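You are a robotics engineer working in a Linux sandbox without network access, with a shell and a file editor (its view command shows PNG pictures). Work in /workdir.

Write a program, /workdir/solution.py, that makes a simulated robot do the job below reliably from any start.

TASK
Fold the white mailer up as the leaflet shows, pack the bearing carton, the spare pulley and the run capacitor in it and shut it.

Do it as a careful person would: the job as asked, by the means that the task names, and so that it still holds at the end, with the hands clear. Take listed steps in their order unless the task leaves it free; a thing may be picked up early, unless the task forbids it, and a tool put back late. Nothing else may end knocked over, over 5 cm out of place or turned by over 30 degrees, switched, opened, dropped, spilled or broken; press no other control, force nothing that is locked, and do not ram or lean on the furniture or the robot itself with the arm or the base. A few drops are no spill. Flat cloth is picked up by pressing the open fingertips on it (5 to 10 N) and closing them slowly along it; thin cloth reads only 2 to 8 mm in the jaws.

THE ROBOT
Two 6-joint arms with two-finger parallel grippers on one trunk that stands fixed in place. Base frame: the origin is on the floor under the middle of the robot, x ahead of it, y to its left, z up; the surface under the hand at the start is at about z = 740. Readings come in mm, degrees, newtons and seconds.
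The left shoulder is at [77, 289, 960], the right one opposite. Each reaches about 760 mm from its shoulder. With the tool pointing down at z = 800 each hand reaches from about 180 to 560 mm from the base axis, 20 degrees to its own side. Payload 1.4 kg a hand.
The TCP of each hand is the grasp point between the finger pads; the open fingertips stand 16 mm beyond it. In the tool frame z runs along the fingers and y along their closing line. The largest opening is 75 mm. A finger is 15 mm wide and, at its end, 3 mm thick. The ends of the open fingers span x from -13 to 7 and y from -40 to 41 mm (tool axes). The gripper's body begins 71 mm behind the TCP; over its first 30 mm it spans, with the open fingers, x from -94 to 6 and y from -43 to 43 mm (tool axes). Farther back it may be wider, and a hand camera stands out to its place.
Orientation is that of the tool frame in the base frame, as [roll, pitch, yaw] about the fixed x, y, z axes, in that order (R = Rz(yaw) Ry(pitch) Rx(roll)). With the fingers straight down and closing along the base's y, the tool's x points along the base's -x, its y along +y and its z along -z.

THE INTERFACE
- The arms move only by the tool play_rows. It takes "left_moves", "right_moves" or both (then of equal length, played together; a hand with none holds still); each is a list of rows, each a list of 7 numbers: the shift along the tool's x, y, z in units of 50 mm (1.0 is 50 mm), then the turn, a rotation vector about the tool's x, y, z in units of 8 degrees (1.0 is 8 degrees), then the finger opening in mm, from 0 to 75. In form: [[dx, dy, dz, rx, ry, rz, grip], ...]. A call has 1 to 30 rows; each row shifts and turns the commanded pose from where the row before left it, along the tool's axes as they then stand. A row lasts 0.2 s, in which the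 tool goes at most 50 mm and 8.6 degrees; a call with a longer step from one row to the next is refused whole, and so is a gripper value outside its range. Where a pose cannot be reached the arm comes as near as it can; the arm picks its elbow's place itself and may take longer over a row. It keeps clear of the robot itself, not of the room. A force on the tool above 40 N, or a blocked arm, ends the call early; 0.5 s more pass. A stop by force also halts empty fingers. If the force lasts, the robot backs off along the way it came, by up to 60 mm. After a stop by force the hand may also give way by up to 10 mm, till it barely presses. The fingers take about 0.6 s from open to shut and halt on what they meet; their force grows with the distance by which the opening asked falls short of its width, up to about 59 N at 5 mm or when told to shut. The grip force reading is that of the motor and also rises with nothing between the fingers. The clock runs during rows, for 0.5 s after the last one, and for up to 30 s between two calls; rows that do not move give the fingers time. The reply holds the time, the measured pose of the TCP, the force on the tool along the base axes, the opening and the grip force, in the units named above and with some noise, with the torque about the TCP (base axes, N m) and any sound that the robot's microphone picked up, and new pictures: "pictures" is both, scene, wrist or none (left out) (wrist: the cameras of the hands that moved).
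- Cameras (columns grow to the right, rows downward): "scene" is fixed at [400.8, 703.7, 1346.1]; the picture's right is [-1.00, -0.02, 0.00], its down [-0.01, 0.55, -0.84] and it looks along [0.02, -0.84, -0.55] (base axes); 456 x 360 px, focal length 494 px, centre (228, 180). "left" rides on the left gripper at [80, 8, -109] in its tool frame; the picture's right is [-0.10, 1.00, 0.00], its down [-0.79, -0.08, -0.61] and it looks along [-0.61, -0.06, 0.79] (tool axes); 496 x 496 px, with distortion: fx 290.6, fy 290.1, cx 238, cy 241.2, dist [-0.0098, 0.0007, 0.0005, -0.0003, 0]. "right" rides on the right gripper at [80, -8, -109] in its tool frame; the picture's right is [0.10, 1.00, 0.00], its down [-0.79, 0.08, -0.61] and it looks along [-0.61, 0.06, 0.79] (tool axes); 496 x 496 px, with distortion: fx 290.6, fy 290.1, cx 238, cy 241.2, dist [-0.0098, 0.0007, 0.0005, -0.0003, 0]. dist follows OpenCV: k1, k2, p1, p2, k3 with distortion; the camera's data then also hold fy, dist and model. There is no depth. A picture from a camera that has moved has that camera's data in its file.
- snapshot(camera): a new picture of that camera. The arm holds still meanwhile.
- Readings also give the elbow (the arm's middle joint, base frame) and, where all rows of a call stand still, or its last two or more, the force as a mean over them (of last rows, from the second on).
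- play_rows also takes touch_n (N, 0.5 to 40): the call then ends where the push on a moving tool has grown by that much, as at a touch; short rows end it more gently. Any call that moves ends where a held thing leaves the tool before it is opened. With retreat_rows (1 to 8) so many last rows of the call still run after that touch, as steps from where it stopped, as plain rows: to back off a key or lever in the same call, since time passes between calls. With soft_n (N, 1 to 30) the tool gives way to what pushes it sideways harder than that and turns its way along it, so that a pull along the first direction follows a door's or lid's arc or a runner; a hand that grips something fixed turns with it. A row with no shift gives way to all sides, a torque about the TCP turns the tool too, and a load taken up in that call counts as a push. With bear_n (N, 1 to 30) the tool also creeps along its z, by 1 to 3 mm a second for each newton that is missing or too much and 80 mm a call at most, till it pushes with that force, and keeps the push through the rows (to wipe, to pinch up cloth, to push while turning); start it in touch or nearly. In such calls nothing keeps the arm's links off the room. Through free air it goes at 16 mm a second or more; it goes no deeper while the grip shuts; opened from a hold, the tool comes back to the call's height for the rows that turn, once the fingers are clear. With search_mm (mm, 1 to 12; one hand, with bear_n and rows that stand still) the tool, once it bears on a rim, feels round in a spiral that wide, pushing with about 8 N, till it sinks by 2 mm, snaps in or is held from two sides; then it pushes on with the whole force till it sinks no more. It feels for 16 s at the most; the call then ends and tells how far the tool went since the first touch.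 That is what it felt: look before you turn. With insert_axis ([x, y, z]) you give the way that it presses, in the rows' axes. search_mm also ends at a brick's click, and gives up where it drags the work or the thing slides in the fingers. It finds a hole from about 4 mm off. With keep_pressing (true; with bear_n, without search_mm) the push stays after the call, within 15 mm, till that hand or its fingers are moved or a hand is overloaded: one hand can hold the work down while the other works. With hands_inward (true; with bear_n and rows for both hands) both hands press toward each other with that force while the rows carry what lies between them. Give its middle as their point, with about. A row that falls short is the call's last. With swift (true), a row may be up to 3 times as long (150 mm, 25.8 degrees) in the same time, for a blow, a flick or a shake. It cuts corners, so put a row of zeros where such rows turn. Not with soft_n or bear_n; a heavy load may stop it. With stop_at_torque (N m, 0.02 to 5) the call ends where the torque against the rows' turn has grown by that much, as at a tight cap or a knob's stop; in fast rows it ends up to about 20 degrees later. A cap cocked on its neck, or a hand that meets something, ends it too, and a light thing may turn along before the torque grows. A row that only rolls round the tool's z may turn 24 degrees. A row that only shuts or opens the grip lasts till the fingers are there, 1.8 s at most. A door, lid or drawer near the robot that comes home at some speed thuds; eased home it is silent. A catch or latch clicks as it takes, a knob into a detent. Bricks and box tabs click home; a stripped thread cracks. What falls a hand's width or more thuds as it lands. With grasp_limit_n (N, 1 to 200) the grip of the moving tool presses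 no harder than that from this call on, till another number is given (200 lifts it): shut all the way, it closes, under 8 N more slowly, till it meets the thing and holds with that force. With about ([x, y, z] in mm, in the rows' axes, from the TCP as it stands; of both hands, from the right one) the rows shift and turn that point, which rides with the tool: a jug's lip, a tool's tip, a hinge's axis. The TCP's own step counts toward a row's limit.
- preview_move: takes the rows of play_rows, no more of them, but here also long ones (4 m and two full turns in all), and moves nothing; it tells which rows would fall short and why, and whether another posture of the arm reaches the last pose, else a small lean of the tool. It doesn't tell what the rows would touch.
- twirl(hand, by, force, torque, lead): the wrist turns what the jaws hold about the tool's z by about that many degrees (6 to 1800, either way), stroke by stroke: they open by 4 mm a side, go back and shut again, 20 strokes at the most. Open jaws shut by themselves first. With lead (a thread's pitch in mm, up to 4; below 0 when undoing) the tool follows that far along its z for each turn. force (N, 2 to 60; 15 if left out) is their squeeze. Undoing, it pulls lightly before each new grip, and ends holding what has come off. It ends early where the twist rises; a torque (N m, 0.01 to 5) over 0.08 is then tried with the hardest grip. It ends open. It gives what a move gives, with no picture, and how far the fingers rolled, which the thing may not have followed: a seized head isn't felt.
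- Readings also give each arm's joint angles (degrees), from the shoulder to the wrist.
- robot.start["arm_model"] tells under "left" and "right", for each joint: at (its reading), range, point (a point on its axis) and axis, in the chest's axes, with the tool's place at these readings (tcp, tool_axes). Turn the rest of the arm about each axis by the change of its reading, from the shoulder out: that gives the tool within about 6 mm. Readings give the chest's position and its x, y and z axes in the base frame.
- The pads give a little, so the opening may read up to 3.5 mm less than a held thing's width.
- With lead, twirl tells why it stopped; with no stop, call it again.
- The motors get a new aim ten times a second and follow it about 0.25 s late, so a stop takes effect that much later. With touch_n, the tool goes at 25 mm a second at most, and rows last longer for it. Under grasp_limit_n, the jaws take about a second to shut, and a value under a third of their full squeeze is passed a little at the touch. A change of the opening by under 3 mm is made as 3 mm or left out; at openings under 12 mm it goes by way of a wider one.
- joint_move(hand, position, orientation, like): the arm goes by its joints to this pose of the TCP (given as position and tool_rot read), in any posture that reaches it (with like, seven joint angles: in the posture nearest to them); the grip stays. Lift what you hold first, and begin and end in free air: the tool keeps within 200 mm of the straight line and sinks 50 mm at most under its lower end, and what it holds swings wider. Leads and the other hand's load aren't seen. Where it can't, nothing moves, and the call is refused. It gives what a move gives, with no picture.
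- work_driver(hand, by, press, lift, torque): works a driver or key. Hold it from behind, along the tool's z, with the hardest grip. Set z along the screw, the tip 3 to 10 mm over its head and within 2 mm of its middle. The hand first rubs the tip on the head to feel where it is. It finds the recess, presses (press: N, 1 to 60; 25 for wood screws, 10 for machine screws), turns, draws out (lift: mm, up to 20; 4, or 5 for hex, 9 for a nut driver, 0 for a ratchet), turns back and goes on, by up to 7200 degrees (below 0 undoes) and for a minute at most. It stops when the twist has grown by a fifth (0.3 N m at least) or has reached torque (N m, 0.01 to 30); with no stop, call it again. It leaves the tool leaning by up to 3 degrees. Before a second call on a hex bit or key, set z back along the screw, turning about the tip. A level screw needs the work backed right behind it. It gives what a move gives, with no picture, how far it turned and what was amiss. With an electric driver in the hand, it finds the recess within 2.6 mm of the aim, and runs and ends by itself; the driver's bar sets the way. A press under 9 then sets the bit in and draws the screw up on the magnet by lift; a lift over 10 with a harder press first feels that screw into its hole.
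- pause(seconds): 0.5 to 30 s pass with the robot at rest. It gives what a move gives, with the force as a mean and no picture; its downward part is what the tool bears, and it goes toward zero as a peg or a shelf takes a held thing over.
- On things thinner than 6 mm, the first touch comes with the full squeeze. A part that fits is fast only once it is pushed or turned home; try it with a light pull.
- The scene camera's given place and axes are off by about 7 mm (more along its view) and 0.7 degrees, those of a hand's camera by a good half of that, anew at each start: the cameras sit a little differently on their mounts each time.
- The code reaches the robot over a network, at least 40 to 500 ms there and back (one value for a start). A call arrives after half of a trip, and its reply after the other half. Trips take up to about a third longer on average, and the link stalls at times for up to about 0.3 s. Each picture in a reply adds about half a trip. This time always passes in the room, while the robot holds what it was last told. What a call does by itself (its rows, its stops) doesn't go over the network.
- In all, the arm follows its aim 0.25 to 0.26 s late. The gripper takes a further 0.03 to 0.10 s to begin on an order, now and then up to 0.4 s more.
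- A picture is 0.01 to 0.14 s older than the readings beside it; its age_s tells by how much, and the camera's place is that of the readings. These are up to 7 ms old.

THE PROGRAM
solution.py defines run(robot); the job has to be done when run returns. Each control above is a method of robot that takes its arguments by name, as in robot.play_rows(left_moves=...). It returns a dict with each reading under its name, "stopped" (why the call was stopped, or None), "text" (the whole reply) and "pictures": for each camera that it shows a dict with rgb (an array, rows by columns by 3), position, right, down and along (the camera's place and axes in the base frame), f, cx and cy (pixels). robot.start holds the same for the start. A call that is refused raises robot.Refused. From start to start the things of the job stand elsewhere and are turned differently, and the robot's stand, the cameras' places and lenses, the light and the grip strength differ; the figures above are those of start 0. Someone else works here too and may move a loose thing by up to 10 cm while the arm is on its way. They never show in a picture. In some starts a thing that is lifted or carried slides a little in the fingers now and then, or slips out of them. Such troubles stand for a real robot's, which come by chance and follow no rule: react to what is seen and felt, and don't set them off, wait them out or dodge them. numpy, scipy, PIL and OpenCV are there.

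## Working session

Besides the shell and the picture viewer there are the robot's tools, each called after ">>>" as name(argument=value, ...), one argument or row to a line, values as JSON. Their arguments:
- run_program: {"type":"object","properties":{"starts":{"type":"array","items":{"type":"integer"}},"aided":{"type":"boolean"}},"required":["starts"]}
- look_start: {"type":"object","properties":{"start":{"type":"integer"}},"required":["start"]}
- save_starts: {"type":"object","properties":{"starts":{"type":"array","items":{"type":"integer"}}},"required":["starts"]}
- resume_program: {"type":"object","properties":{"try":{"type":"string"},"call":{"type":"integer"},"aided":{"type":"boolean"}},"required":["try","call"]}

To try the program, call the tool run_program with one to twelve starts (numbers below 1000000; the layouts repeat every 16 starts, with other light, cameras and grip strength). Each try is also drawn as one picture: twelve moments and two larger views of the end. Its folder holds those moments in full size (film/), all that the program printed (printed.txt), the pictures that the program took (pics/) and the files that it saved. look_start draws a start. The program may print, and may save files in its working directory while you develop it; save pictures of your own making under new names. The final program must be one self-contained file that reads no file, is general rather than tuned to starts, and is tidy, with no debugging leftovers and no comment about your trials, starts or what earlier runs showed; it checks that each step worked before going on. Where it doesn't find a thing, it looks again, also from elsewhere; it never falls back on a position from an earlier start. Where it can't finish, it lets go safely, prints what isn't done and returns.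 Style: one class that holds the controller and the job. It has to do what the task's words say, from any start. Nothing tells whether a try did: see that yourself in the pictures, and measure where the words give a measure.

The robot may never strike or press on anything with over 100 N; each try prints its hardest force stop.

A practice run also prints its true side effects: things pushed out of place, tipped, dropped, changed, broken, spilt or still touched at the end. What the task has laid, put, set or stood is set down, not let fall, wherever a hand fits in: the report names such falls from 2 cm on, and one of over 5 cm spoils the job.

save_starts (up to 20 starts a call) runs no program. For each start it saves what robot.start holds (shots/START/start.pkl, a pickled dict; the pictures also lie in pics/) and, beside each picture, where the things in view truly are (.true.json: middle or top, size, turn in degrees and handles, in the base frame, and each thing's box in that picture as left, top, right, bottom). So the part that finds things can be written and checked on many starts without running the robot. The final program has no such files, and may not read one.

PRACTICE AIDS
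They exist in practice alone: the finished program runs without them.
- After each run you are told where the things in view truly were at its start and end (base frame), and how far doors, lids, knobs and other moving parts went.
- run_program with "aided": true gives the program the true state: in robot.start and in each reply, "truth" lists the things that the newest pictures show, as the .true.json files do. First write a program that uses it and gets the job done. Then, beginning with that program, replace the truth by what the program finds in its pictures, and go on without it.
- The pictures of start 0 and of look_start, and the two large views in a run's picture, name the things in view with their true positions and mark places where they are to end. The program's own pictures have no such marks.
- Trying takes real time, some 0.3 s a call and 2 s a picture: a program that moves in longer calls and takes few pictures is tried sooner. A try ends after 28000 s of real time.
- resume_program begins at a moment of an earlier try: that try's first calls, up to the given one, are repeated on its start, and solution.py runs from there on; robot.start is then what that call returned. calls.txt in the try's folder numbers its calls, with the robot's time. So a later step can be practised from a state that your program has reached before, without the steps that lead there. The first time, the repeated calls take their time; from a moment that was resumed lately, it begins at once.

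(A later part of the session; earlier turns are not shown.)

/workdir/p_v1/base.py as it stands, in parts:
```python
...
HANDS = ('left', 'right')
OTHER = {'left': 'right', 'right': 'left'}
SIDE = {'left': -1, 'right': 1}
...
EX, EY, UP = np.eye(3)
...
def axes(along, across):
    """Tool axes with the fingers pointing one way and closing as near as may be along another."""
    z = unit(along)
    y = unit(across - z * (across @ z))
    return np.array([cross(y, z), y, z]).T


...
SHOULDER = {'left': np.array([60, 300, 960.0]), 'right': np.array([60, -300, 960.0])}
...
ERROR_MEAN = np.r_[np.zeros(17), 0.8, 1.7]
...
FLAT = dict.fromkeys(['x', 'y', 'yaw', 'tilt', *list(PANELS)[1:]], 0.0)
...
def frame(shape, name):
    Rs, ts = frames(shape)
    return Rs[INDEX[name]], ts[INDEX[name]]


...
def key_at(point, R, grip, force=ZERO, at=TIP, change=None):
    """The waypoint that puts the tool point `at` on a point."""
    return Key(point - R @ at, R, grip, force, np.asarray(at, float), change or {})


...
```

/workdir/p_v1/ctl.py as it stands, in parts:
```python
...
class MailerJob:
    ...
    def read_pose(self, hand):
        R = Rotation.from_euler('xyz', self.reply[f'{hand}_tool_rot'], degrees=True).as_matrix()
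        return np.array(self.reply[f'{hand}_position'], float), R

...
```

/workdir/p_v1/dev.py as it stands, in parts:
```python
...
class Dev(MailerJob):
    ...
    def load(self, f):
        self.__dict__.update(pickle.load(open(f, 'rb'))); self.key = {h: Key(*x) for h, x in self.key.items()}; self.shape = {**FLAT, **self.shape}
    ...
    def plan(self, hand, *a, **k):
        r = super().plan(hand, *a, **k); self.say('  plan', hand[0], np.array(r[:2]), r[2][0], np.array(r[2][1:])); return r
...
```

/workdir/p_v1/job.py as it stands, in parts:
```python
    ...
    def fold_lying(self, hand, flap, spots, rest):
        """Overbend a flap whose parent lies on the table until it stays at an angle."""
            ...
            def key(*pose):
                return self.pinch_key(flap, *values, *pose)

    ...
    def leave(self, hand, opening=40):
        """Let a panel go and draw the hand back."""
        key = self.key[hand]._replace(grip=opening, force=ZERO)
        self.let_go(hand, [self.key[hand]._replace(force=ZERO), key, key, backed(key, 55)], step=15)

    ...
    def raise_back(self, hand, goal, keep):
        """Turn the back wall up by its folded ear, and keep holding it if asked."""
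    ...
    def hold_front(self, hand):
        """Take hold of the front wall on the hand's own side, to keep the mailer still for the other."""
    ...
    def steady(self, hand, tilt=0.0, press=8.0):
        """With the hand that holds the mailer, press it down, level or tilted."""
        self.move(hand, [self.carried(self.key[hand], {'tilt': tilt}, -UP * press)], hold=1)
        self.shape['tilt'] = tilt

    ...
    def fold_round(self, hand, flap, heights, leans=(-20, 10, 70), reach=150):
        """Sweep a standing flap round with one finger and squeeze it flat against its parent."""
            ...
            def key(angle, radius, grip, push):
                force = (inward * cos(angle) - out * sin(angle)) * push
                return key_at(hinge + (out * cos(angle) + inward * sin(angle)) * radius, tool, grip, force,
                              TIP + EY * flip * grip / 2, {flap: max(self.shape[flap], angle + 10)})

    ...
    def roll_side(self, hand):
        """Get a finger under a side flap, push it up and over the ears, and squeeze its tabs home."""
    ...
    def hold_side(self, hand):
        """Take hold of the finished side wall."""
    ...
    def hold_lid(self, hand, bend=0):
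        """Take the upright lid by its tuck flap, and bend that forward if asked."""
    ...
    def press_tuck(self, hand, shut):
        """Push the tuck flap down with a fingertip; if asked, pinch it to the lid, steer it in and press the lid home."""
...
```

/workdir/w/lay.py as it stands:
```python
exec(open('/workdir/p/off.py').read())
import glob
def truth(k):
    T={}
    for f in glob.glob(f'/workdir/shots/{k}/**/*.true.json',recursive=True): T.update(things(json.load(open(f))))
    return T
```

View /workdir/w/v.png

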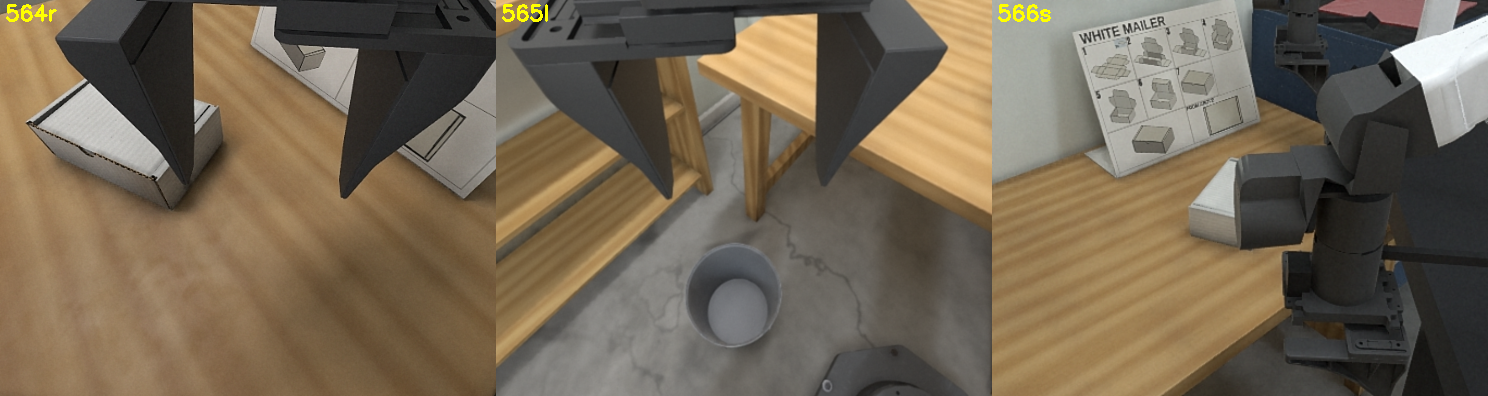

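```bash
cd /workdir; cat > w/t.py <<'E'
exec(open('/workdir/w/lay.py').read())
out=[]
for k in range(16):
    im=cv2.imread(f'shots/{k}/pics/000_scene.png'); cv2.putText(im,str(k),(5,25),0,0.9,(0,255,255),2); out.append(cv2.resize(im,(380,300)))
    J=json.load(open(f'shots/{k}/pics/000_scene.json'))
    if k in(0,4,8,9): print({a:np.round(b,2).tolist() for a,b in J.items() if a in('position','along','f')})
cv2.imwrite('w/v.png',np.vstack([np.hstack(out[i:i+4]) for i in range(0,16,4)]))
E
python3 w/t.py
```

```text
{'position': [400.8, 703.7, 1346.1], 'along': [0.02, -0.84, -0.55], 'f': 494.5}
{'position': [104.1, 151.6, 1744.2], 'along': [0.26, -0.01, -0.97], 'f': 422.8}
{'position': [201.6, -664.0, 1430.8], 'along': [0.3, 0.68, -0.67], 'f': 474.7}
{'position': [826.6, 438.7, 1616.5], 'along': [-0.38, -0.55, -0.74], 'f': 485.1}
```

View /workdir/w/v.png

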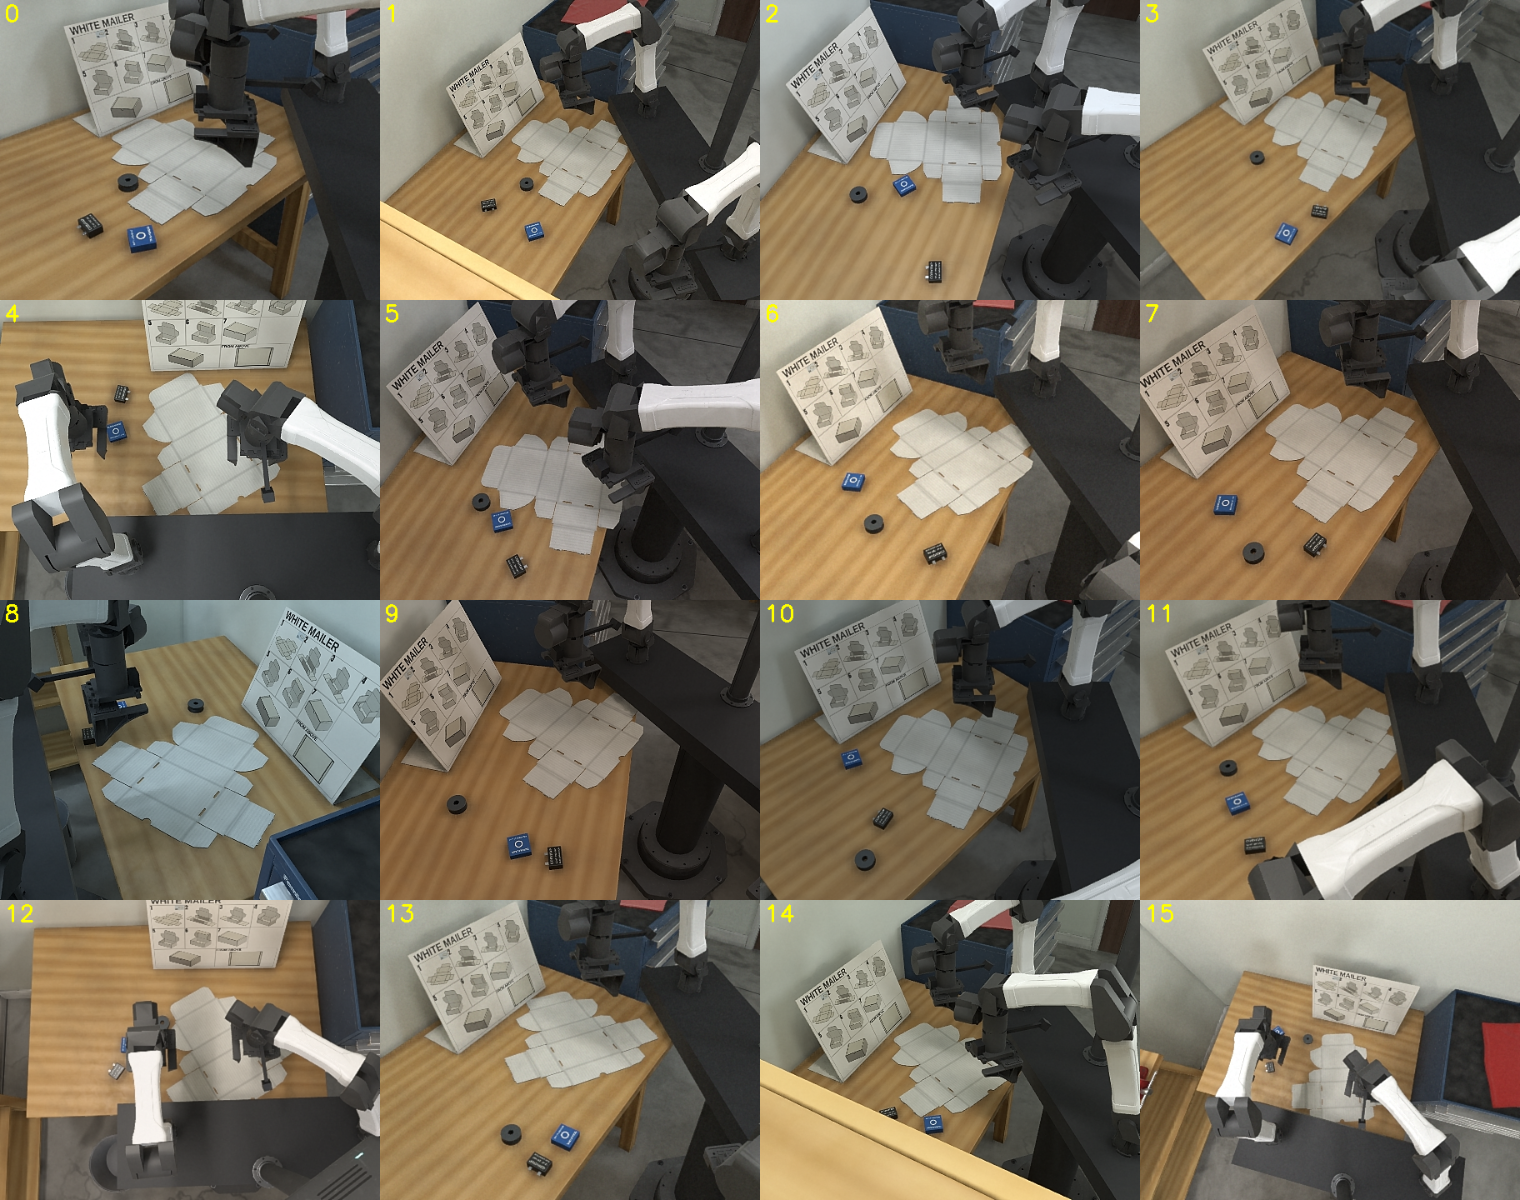

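```bash
cd /workdir; cat > w/map.py <<'E'
exec(open('/workdir/p/off.py').read())
import itertools, multiprocessing as mp
class M(Off):
    def travel(s,hand,goal): s.key[hand]=goal
    def choose(s,hand,what,make,ranges,touch=(),**o):
        cost,room,v=s.plan(hand,make,ranges,touch,**o)
        if room<3: cost,room,v=min((cost,room,v),s.plan(hand,make,ranges,touch,**{**o,'tries':150}))
        s.rooms.append((round(room),hand[0]+':'+what)); return v
    def park(s,h): s.key[h]=key_at(SHOULDER[h]+(200,-150*SIDE[h],50),axes(-UP,EY),75)
def cell(a):
    c=M('/workdir/runs/040_start0/st385.pkl',True); c.rooms=[]; c.blocks={}; c.error={h:ERROR_MEAN.copy() for h in HANDS}; c.squeezing=dict.fromkeys(HANDS,False)
    c.shape={**FLAT,'x':a[0],'y':a[1],'yaw':a[2],'front':85}
    for h in HANDS: c.park(h)
    for e in HANDS: c.fold_lying('right',e+' back ear',(78,85,92),85)
    for h in ('right','left'):
        c.park(h); c.hold_front(OTHER[h]); c.fold_round(h,h+' front ear',(-100,-92,-85)); c.shape[h+' front ear']=86; c.leave(OTHER[h]); c.park(OTHER[h])
    c.park('left'); c.raise_back('right',70,False); c.raise_back('right',90,True); c.steady('right'); c.roll_side('left'); c.hold_side('left'); c.leave('right'); c.park('right'); c.roll_side('right'); c.leave('left')
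    c.shape.update(front=90,back=90,tilt=0); n=len(c.rooms)
    for h in HANDS: c.park(h)
    c.hold_lid('left'); c.fold_round('right','right wing',(178,192,205),(20,55,90),175); c.shape['right wing']=94; c.park('left'); c.park('right')
    c.hold_lid('right'); c.fold_round('left','left wing',(178,192,205),(20,55,90),175); c.shape['left wing']=94; c.park('left'); c.hold_lid('right',88); c.shape.update(tuck=58,lid=14); c.press_tuck('right',True)
    return a,c.rooms[:n],c.rooms[n:]
if __name__=='__main__':
    G=list(itertools.product((340,380,420,460),(0,-80,-140,-200,-260),(-90,-105,-120,-135)))
    R=mp.Pool(2).map(cell,G,1); pickle.dump(R,open('/workdir/w/map.pkl','wb'))
E
cat > w/map2.py <<'E'
import pickle
R=pickle.load(open('/workdir/w/map.pkl','rb')); ab=lambda r:f"{r[0]:4d} {r[1][0]}"+''.join(w[0] for w in r[1][2:].split() if w!='the').ljust(4)
for i in range(0,len(R),4): print(R[i][0][:2],' | '.join(ab(min(r[1]))+ab(min(r[2])) for r in R[i:i+4]))
E
export OMP_NUM_THREADS=1; time python3 w/map.py; python3 w/map2.py
```

```text
Still running in the background as job /tmp/bash_jobs.1000/17ad176738c0 (pid 5339).
```

```bash
cat /tmp/bash_jobs.1000/17ad176738c0/stdout; tail -5 /tmp/bash_jobs.1000/17ad176738c0/stderr
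```

```text
(340, 0)   -5 rfrbe -31 lflw  |  -11 rfrbe -31 lflw  |  -35 rfrfe -31 lflw  |  -56 rrrw  -30 lflw 
(340, -80)    7 rfrbe -31 lflw  |  -11 rfrfe -31 lflw  |  -35 rfrfe -31 lflw  |  -50 rrrw  -30 lflw 
(340, -140)    0 lflfe -31 lflw  |  -10 rfrfe -31 lflw  |  -35 rfrfe -31 lflw  |  -33 rrrw  -41 lhl  
(340, -200)   -4 lflfe -31 lflw  |  -10 rrrw  -31 lflw  |  -29 rfrfe -31 lflw  |  -37 rfrfe -55 lhl  
(340, -260)   -4 lflfe -31 lflw  |   -1 rrrw  -31 lflw  |  -18 rrrw  -31 lflw  |  -33 rrrw  -80 lhl  
(380, 0)  -16 rfrbe -31 lflw  |  -15 rfrbe -31 lflw  |  -15 rrrw  -31 lflw  |  -38 rrrw  -31 lflw 
(380, -80)    5 rrbw  -31 lflw  |    3 rfrbe -31 lflw  |  -15 rrrw  -31 lflw  |  -35 rfrfe -45 lhl  
(380, -140)    6 rrbw  -31 lflw  |    4 rfrfe -31 lflw  |  -11 rrrw  -31 lflw  |  -36 rfrfe -58 lhl  
(380, -200)    7 rrbw  -31 lflw  |    5 rfrfe -31 lflw  |  -11 rrrw  -31 lflw  |  -36 rfrfe -72 lhl  
(380, -260)    6 lhsw  -31 lflw  |    7 lhsw  -31 lflw  |    0 rrrw  -30 rftf  |  -21 rfrfe-113 lhl  
(420, 0)  -27 rfrbe -31 lflw  |  -19 rfrbe -31 lflw  |  -24 rfrbe -31 lflw  |  -32 rfrbe -31 rftf 
(420, -80)   -3 rrbw  -31 lflw  |  -10 rfrbe -31 lflw  |  -11 rfrbe -32 lhl   |  -19 rrrw  -61 lhl  
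(420, -140)   -1 rrbw  -31 lflw  |    6 rfrbe -31 lflw  |   -2 rfrbe -45 lhl   |  -19 rrrw  -75 lhl  
(420, -200)    0 rrbw  -31 lflw  |    6 rrbw  -31 lflw  |    7 lrlw  -31 lflw  |  -21 rrrw  -89 lhl  
(420, -260)   -2 rrbw  -31 lflw  |    5 rrbw  -31 lflw  |    6 lhfw  -31 lflw  |  -20 lhfw -104 lhl  
(460, 0)  -40 rfrbe -31 lflw  |  -25 rfrbe -31 lflw  |  -37 rfrbe -43 lhl   |  -46 rfrbe -40 lhl  
(460, -80)  -14 rrbw  -31 lflw  |  -25 rfrbe -31 lflw  |  -14 rfrbe -51 lhl   |  -20 rfrbe -70 lhl  
(460, -140)  -11 rrbw  -31 lflw  |   -6 rfrbe -31 lflw  |  -18 rfrbe -57 lhl   |  -13 rfrbe -91 lhl  
(460, -200)  -10 rrbw  -31 lflw  |   -2 rrbw  -31 lflw  |   -4 rfrbe -31 lflw  |  -15 lhfw -106 lhl  
(460, -260)  -12 rrbw  -31 lflw  |   -7 rrbw  -31 lflw  |   -7 lhfw  -41 lhl   |  -35 lhfw -121 lhl  

real	11m51.366s
user	23m3.899s
sys	0m0.237s
```

```bash
cd /workdir
cat >> w/lay.py <<'E'
def start(k): return pickle.load(open(f'/workdir/shots/{k}/start.pkl','rb'))
E
cat > w/t.py <<'E'
exec(open('/workdir/w/lay.py').read())
for k in range(16):
    S=start(k); T=truth(k); m=T['white mailer']; sh={**FLAT,'x':m['centre'][0],'y':m['centre'][1],'yaw':m['yaw']}; R,t=frame(sh,'floor'); s=f'{k:2d}'
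    for cam in('scene','right','left'):
        p=S['pictures'][cam]; im=cv2.blur(p['rgb'].astype('f4'),(3,3))+4; Rc=np.c_[p['right'],p['down'],p['along']]
        def samp(P):
            d=(P-p['position'])@Rc; uv=(d[:,:2]/d[:,2:]*p['f']+(p['cx'],p['cy'])).astype(int); ok=(uv>0).all(1)&(uv[:,0]<im.shape[1])&(uv[:,1]<im.shape[0]); v=im[uv[ok,1],uv[ok,0]]; return v[v.max(1)>85]
        g=np.random.default_rng(0); a=samp(np.c_[g.uniform(-70,70,300),g.uniform(-90,250,300),np.zeros(300)]@R.T+t); b=samp(np.c_[g.uniform(-300,-170,300),g.uniform(90,200,300),np.zeros(300)]@R.T+t)
        f=lambda v:f"{np.median(np.log(v[:,0]/v[:,2])):5.2f} {np.median(v[:,1]):3.0f}" if len(v)>20 else '  -      '
        s+=f' | {f(a)} {f(b)}'
    print(s, np.round(S['left_position']), np.round(S['right_position']))
print({k:v for k,v in p.items() if k!='rgb'})
E
python3 w/t.py
```

```text
 0 |  0.01 182  0.58 132 |  0.03 182  0.59 132 |  0.03 193  0.58 148 [320.  93. 952.] [ 345. -188.  951.]
 1 |  0.09 175  0.66 133 |  0.14 140  0.69 114 |   -         -       [306. 386. 990.] [ 309. -247.  996.]
 2 |  0.00 178  0.53 136 |  0.09 172  0.62 126 |  0.09 196   -       [273.  -1. 952.] [ 288. -304.  952.]
 3 |  0.06 182  0.62 136 |  0.05 180  0.61 126 |   -        0.53 157 [285. 431. 994.] [ 337. -206.  951.]
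 4 |  0.03 198  0.54 125 |  0.04 204  0.58 120 |  0.07 221  0.62 133 [293. 394. 951.] [272.   9. 952.]
 5 |  0.06 156  0.59 117 |  0.03 161  0.58 121 |  0.04 147  0.59 114 [269.  42. 952.] [ 315. -239.  976.]
 6 |  0.12 211  0.68 147 |  0.11 182  0.67 131 |   -         -       [379. 440. 950.] [ 297. -260. 1008.]
 7 |  0.17 163  0.77 122 |  0.15 134  0.75  98 |   -         -       [289. 421. 981.] [ 333. -211.  989.]
 8 | -0.15 178  0.39  99 | -0.01 173  0.53  92 |  0.09 160  0.65  92 [319. 229. 950.] [269. -43. 952.]
 9 |  0.16 138  0.77 102 |  0.13 143  0.72 108 |   -         -       [372. 454. 950.] [ 317. -232.  951.]
10 | -0.01 137  0.56 101 | -0.00 171  0.56 129 |   -        0.54 132 [298. 401. 950.] [ 308. -247.  952.]
11 |  0.10 158  0.68 117 |  0.08 175  0.63 132 |   -         -       [370. 458. 951.] [ 318. -234.  984.]
12 |  0.12 175  0.04 243 |  0.12 189  0.65 137 |  0.11 185  0.60 142 [ 240.  312. 1006.] [270.  37. 950.]
13 |  0.06 176  0.62 131 |  0.09 199  0.63 149 |   -         -       [ 281.  434. 1013.] [ 341. -198.  976.]
14 |  0.08 162  0.68 121 |  0.09 147  0.67 111 |  0.14 172   -       [269.  49. 952.] [ 313. -240.  952.]
15 |  0.07 188  0.55 129 |  0.06 199  0.61 122 |  0.07 181  0.61 117 [327. 379. 951.] [272.  27. 951.]
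{'position': array([ 246.4,  386.8, 1059.6]), 'right': array([0.1, 1. , 0. ]), 'down': array([ 0.8, -0.1,  0.6]), 'along': array([ 0.6, -0.1, -0.8]), 'f': 290.6, 'cx': 238.0, 'cy': 241.2, 'fy': 290.1, 'dist': array([-0.,  0.,  0., -0.,  0.]), 'model': 'radial', 'age_s': 0.122}
```

```bash
cd /workdir; ls; ls p w; wc -l p/*.py
```

```text
__pycache__
p
p_v1
pics
runs
shots
solution.py
start0
w
p:
base.py
ctl.py
dev.py
job.py
mk.sh
off.py
x1.py
x2.py
x3.py
x4.py

w:
all_left.png
all_right.png
all_scene.png
cal.pkl
cal0.py
cal1.py
cal2.py
ctl.py
dry.py
e1.py
e10.py
e11.py
e12.py
e13.py
e14.py
e15.py
e2.py
e3.py
e4.py
e5.py
e6.py
e7.py
e8.py
e9.py
fit0.py
fit1.py
k0.py
k1.py
kin.py
lay.py
lib.py
lib0.py
m.py
map.pkl
map.py
map2.py
mk.sh
o.sh
o2.py
o3.py
ortho.png
ortho.py
outline.pkl
s0.png
show.py
t.py
t2.py
v.png
vis.py
  296 p/base.py
  235 p/ctl.py
   73 p/dev.py
  438 p/job.py
   50 p/off.py
    6 p/x1.py
    4 p/x2.py
    8 p/x3.py
   28 p/x4.py
 1138 total
```

```bash
cd /workdir; cat p/base.py
```

```text
"""Fold the white mailer, pack the three parts in it and shut it.

Lengths are in mm, angles in degrees, forces in N.  The mailer's own frame has its origin in the
middle of the floor panel, X to the right, Y towards the lid and Z up.
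"""
import re
from collections import namedtuple
from functools import lru_cache

import cv2
import numpy as np
from scipy.ndimage import map_coordinates
from scipy.optimize import least_squares
from scipy.spatial.transform import Rotation

HANDS = ('left', 'right')
OTHER = {'left': 'right', 'right': 'left'}
SIDE = {'left': -1, 'right': 1}
TABLE = 740.0
CARD = 3.0
EX, EY, UP = np.eye(3)
ZERO = np.zeros(3)


# ---------------------------------------------------------------- rotations

def cos(a):
    return np.cos(np.radians(a))


def sin(a):
    return np.sin(np.radians(a))


def unit(v):
    return np.asarray(v, float) / np.linalg.norm(v)


def cross(a, b):
    return np.array([a[1] * b[2] - a[2] * b[1], a[2] * b[0] - a[0] * b[2], a[0] * b[1] - a[1] * b[0]])


def turn(vector):
    """Matrix of a rotation vector."""
    return cv2.Rodrigues(np.radians(np.asarray(vector, float)))[0]


def turn_of(R):
    """Rotation vector of a matrix."""
    return Rotation.from_matrix(R).as_rotvec(degrees=True)


def axes(along, across):
    """Tool axes with the fingers pointing one way and closing as near as may be along another."""
    z = unit(along)
    y = unit(across - z * (across @ z))
    return np.array([cross(y, z), y, z]).T


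def wrap(a):
    return (a + 180) % 360 - 180


# ---------------------------------------------------------------- arms

SHOULDER = {'left': np.array([60, 300, 960.0]), 'right': np.array([60, -300, 960.0])}
JOINT_LOW = np.array([-148, -88, -75, -88, -88, -118.0])
JOINT_HIGH = np.array([148, 118, 85, 88, 88, 118.0])
STIFFNESS = np.array([65, 75, 60, 13, 11, 8.0])  # N m / rad
FLANGE = np.array([[0, 0, 1.0], [0, 1, 0], [-1, 0, 0]])
WRIST_TO_TCP = np.array([44, 0, 166.3])
TIP = np.array([-3, 0, 16.0])
OPEN = 75.0

# How an arm differs from its readings: camera shift (3) and turn (3), joint offsets (6),
# shift (3) and tilt (2) of the arm's foot, sag of two wrist joints (2).
ERROR_MEAN = np.r_[np.zeros(17), 0.8, 1.7]
ERROR_SPREAD = np.array([2, 2, 2.5, .5, .5, .5, 1.5, 1, 1, 4, 2, 2, 15, 15, 10, .7, .7, .3, .4])

Chain = namedtuple('Chain', 'p R shoulder elbow forearm wrist pitch_axis')


def chain(hand, q):
    """Forward kinematics."""
    yaw = turn(UP * q[0])
    side = yaw[:, 1]
    shoulder = SHOULDER[hand] + 20 * yaw[:, 0]
    elbow = shoulder + yaw @ turn(EY * q[1]) @ (0, 0, 264)
    forearm = elbow + yaw @ turn(EY * (q[1] + q[2])) @ (245, 0, 60)
    R = yaw @ turn(EY * (q[1] + q[2] + q[3]))
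    wrist = forearm + 74 * R[:, 0]
    R = R @ turn(UP * q[4]) @ turn(EX * q[5]) @ FLANGE
    return Chain(wrist + R @ WRIST_TO_TCP, R, shoulder, elbow, forearm, wrist, side)


def joints(hand, p, R):
    """Inverse kinematics: the joint angles, and the mm by which the arm could stretch farther."""
    w = p - R @ WRIST_TO_TCP - SHOULDER[hand]
    yaw = np.degrees(np.arctan2(w[1], w[0]))
    M = turn(-UP * yaw) @ R @ FLANGE.T
    pitch = np.arctan2(-M[2, 0], M[0, 0])
    if pitch < -np.pi / 2:
        pitch += 2 * np.pi
    r = np.hypot(w[0], w[1]) - 20 - 74 * np.cos(pitch)
    z = w[2] + 74 * np.sin(pitch)
    upper, lower, span = 264.0, 252.24, np.hypot(r, z)
    bend = np.arccos(min(1, max(-1, (span ** 2 - upper ** 2 - lower ** 2) / (2 * upper * lower))))
    q1 = np.degrees(np.arctan2(r, z) - np.arctan2(lower * np.sin(bend), upper + lower * np.cos(bend)))
    q2 = np.degrees(bend) - 76.24
    q4 = np.degrees(np.arcsin(min(1, max(-1, M[1, 0]))))
    q5 = np.degrees(np.arctan2(-M[1, 2], M[1, 1]))
    return np.array([yaw, q1, q2, np.degrees(pitch) - q1 - q2, q4, q5]), 512 - span


def give(hand, q, force, at):
    """Joint angles by which the aim must lead for the tool point `at` to push with a force."""
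    c = chain(hand, q)
    point = c.p + c.R @ at
    hinges = ((UP, SHOULDER[hand]), (c.pitch_axis, c.shoulder), (c.pitch_axis, c.elbow), (c.pitch_axis, c.forearm),
              (cross((c.wrist - c.forearm) / 74, c.pitch_axis), c.wrist), (c.R[:, 2], c.wrist))
    return np.degrees([cross(axis, point - on) @ force / 1000 for axis, on in hinges] / STIFFNESS)


def joint_errors(hand, q, error):
    """Offsets of the joints, with the sag of the wrist under the hand's weight."""
    c = chain(hand, q)
    centre = c.wrist + c.R @ (5, 0, 75)
    pitch = cross(0.7 * (centre - c.forearm) + 0.6 * (c.wrist - c.forearm), -UP) @ c.pitch_axis
    side = cross(0.7 * (centre - c.wrist), -UP) @ cross((c.wrist - c.forearm) / 74, c.pitch_axis)
    return error[6:12] + 9.81e-3 * np.array([0, 0, 0, error[17] * pitch, error[18] * side, 0])


def true_pose(hand, q, error):
    """Where the tool truly is at these joint readings."""
    c = chain(hand, q + joint_errors(hand, q, error))
    foot, tilt = SHOULDER[hand] - 40 * UP, turn((error[15], error[16], 0))
    return tilt @ (c.p - foot) + foot + error[12:15], tilt @ c.R


def reading_for(hand, p, R, error):
    """The joint readings at which the tool truly is at a pose, and the stretch that is left."""
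    foot, tilt = SHOULDER[hand] - 40 * UP, turn((error[15], error[16], 0))
    q, stretch = joints(hand, tilt.T @ (p - foot - error[12:15]) + foot, tilt.T @ R)
    return q - joint_errors(hand, q - error[6:12], error), stretch


def finger_balls():
    """One finger as balls (x, y, z, radius) in the tool frame, its pad at y = 0."""
    balls = []
    for height, count in ((2, 2), (9, 3), (18, 3), (29, 4), (42, 4), (57, 4)):
        r = 1.5 + 0.177 * height
        balls += [(x, r, 16 - height, r) for x in np.linspace(7 - r, r - 13 - height, count)]
    return np.array(balls)


FINGER = finger_balls()
FINGERS = 2 * len(FINGER)
HAND = np.array([(x, y, -87, 19) for x in (-76, -44, -12) for y in (-25, 0, 25)]
                + [(-44, 0, -118, 33), (-44, 0, -145, 33), (80, 0, -109, 19), (50, 0, -114, 12), (20, 0, -118, 14)])


def arm_balls(hand, p, R, grip):
    """The whole arm as balls (x, y, z, radius): fingers, hand, wrist, forearm."""
    c = chain(hand, joints(hand, p, R)[0])
    finger = FINGER + (0, grip / 2, 0, 0)
    tool = np.vstack([finger, finger * (1, -1, 1, 1), HAND])
    tool[:, :3] = tool[:, :3] @ R.T + p
    links = [(*c.wrist, 36), (*(c.wrist + c.forearm) / 2, 36), (*c.forearm, 38)]
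    links += [(*(c.forearm + (c.elbow - c.forearm) * t), 36) for t in (0.2, 0.4, 0.6, 0.8, 1)]
    return np.vstack([tool, links])


# ---------------------------------------------------------------- the mailer

Panel = namedtuple('Panel', 'parent hinge out outline')


def blank():
    """The panels as they lie in the flat blank: parent, a point of the crease, the way out, outline."""
    def rectangle(x0, x1, y0, y1):
        return [(x0, y0), (x1, y0), (x1, y1), (x0, y1)]

    corner = [(77.6, 237), (77.6, 273), (74.8, 283.5), (67, 291.3), (56.5, 294.2)]
    panels = {
        'floor': (None, (0, 0), (0, 0), rectangle(-93.3, 93.3, -59, 59)),
        'front': ('floor', (0, -59), (0, -1), rectangle(-90, 90, -121.6, -59)),
        'back': ('floor', (0, 59), (0, 1), rectangle(-90, 90, 59, 121.9)),
        'lid': ('back', (0, 121.9), (0, 1), rectangle(-82, 82, 121.9, 237)),
        'tuck': ('lid', (0, 237), (0, 1), corner + [(-x, y) for x, y in corner[::-1]]),
    }
    ear = [(90, 62), (144.5, 66), (144.5, 104.5), (119.7, 118), (90, 120.2)]
    wing = [(82, 124.5), (96, 128.2), (106.5, 135), (117.5, 146), (126.2, 157.7), (136.1, 173.5), (136.1, 211.8), (82, 231)]
    for side, s in SIDE.items():
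        for name, parent, x, outline in (
                ('front ear', 'front', 90, [(x, -y) for x, y in ear]),
                ('back ear', 'back', 90, ear),
                ('outer', 'floor', 93.3, rectangle(93.3, 156.3, -60.3, 60.3)),
                ('top', f'{side} outer', 156.3, rectangle(156.3, 163.1, -56.4, 56.4)),
                ('inner', f'{side} top', 163.1, [(163.1, -56.2), (224, -53.2), (224, 53.2), (163.1, 56.2)]),
                ('wing', 'lid', 82, wing)):
            panels[f'{side} {name}'] = (parent, (s * x, 0), (s, 0), [(s * x, y) for x, y in outline])
    result = {}
    for name, (parent, hinge, out, outline) in panels.items():
        outline = np.array(outline, float)
        if cv2.contourArea(outline.astype('f4'), True) < 0:
            outline = outline[::-1]
        result[name] = Panel(parent, np.r_[hinge, 0.0], np.r_[out, 0.0], outline)
    return result


def borders(outline, count=10):
    """A convex outline as lines (nx, ny, offset) with the outside positive."""
    step = np.roll(outline, -1, 0) - outline
    normal = step[:, ::-1] * (1, -1) / np.linalg.norm(step, axis=1)[:, None]
    return np.resize(np.c_[normal, -np.sum(normal * outline, 1)], (count, 3))


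PANELS = blank()
INDEX = {name: i for i, name in enumerate(PANELS)}
BORDERS = np.array([borders(panel.outline) for panel in PANELS.values()])
# A shape is the mailer's place on the table, its tilt (right side up) and the angle of each crease.
FLAT = dict.fromkeys(['x', 'y', 'yaw', 'tilt', *list(PANELS)[1:]], 0.0)


@lru_cache(512)
def _frames(values):
    shape = dict(zip(FLAT, values))
    yaw, tilt = turn(UP * shape['yaw']), turn(-EY * shape['tilt'])
    edge = -EX * 93.3 * np.sign(shape['tilt'])
    Rs = [yaw @ tilt]
    ts = [yaw @ (edge - tilt @ edge) + (shape['x'], shape['y'], TABLE + CARD / 2)]
    for name, panel in list(PANELS.items())[1:]:
        R, t = Rs[INDEX[panel.parent]], ts[INDEX[panel.parent]]
        fold = turn(cross(panel.out, UP) * shape[name])
        Rs.append(R @ fold)
        ts.append(t + R @ (panel.hinge - fold @ panel.hinge))
    return np.array(Rs), np.array(ts)


def frames(shape):
    """For all panels, the turns and shifts that take blank coordinates to the base frame."""
    return _frames(tuple(shape[name] for name in FLAT))


def frame(shape, name):
    Rs, ts = frames(shape)
    return Rs[INDEX[name]], ts[INDEX[name]]


def panel_gaps(shape, points):
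    """Distances (panels by points) from the card."""
    Rs, ts = frames(shape)
    local = (points[None] - ts[:, None]) @ Rs
    outside = (local[..., :2] @ BORDERS[..., :2].transpose(0, 2, 1) + BORDERS[:, None, :, 2]).max(2)
    return np.hypot(np.maximum(outside, 0), local[..., 2]) - CARD / 2


def block_gaps(points, centre, R, half):
    """Signed distances from a block."""
    d = np.abs((points - centre) @ R) - half
    return np.linalg.norm(np.maximum(d, 0), axis=1) + np.minimum(d.max(1), 0)


# The parts: half their size, their place in the mailer, and the turns at which the jaws may take them.
Part = namedtuple('Part', 'half slot turns')
PARTS = {'bearing carton': Part(np.array([25, 25, 9.0]), (-34, -14), (0, 90, 180, 270)),
         'spare pulley': Part(np.array([24, 24, 9.5]), (18, 27), range(0, 360, 45)),
         'run capacitor': Part(np.array([24, 20, 10.0]), (33, -25), (0, 180))}

# A waypoint: true pose of the TCP, opening, the force to push with, the tool point that pushes,
# how the mailer's shape then differs from the present one, and what else the fingers may touch there.
Key = namedtuple('Key', 'p R grip force at change touch', defaults=[()])


def key_at(point, R, grip, force=ZERO, at=TIP, change=None):
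    """The waypoint that puts the tool point `at` on a point."""
    return Key(point - R @ at, R, grip, force, np.asarray(at, float), change or {})


def backed(key, distance=0.0, up=0.0):
    """The waypoint drawn back along the fingers and raised, pushing on nothing."""
    return key._replace(p=key.p - key.R[:, 2] * distance + UP * up, force=ZERO)


def between(keys, step, angle=5, force=3, grip=8):
    """Waypoints in small steps from the first key on through the others."""
    path = []
    for a, b in zip(keys, keys[1:]):
        w = turn_of(a.R.T @ b.R)
        count = int(np.ceil(max(1, np.linalg.norm(b.p - a.p) / step, np.linalg.norm(w) / angle,
                                np.linalg.norm(b.force - a.force) / force, abs(b.grip - a.grip) / grip)))
        for t in np.arange(1, count + 1) / count:
            path.append(b._replace(p=a.p + (b.p - a.p) * t, R=a.R @ turn(w * t), grip=a.grip + (b.grip - a.grip) * t,
                                   force=a.force + (b.force - a.force) * t))
    return path
```

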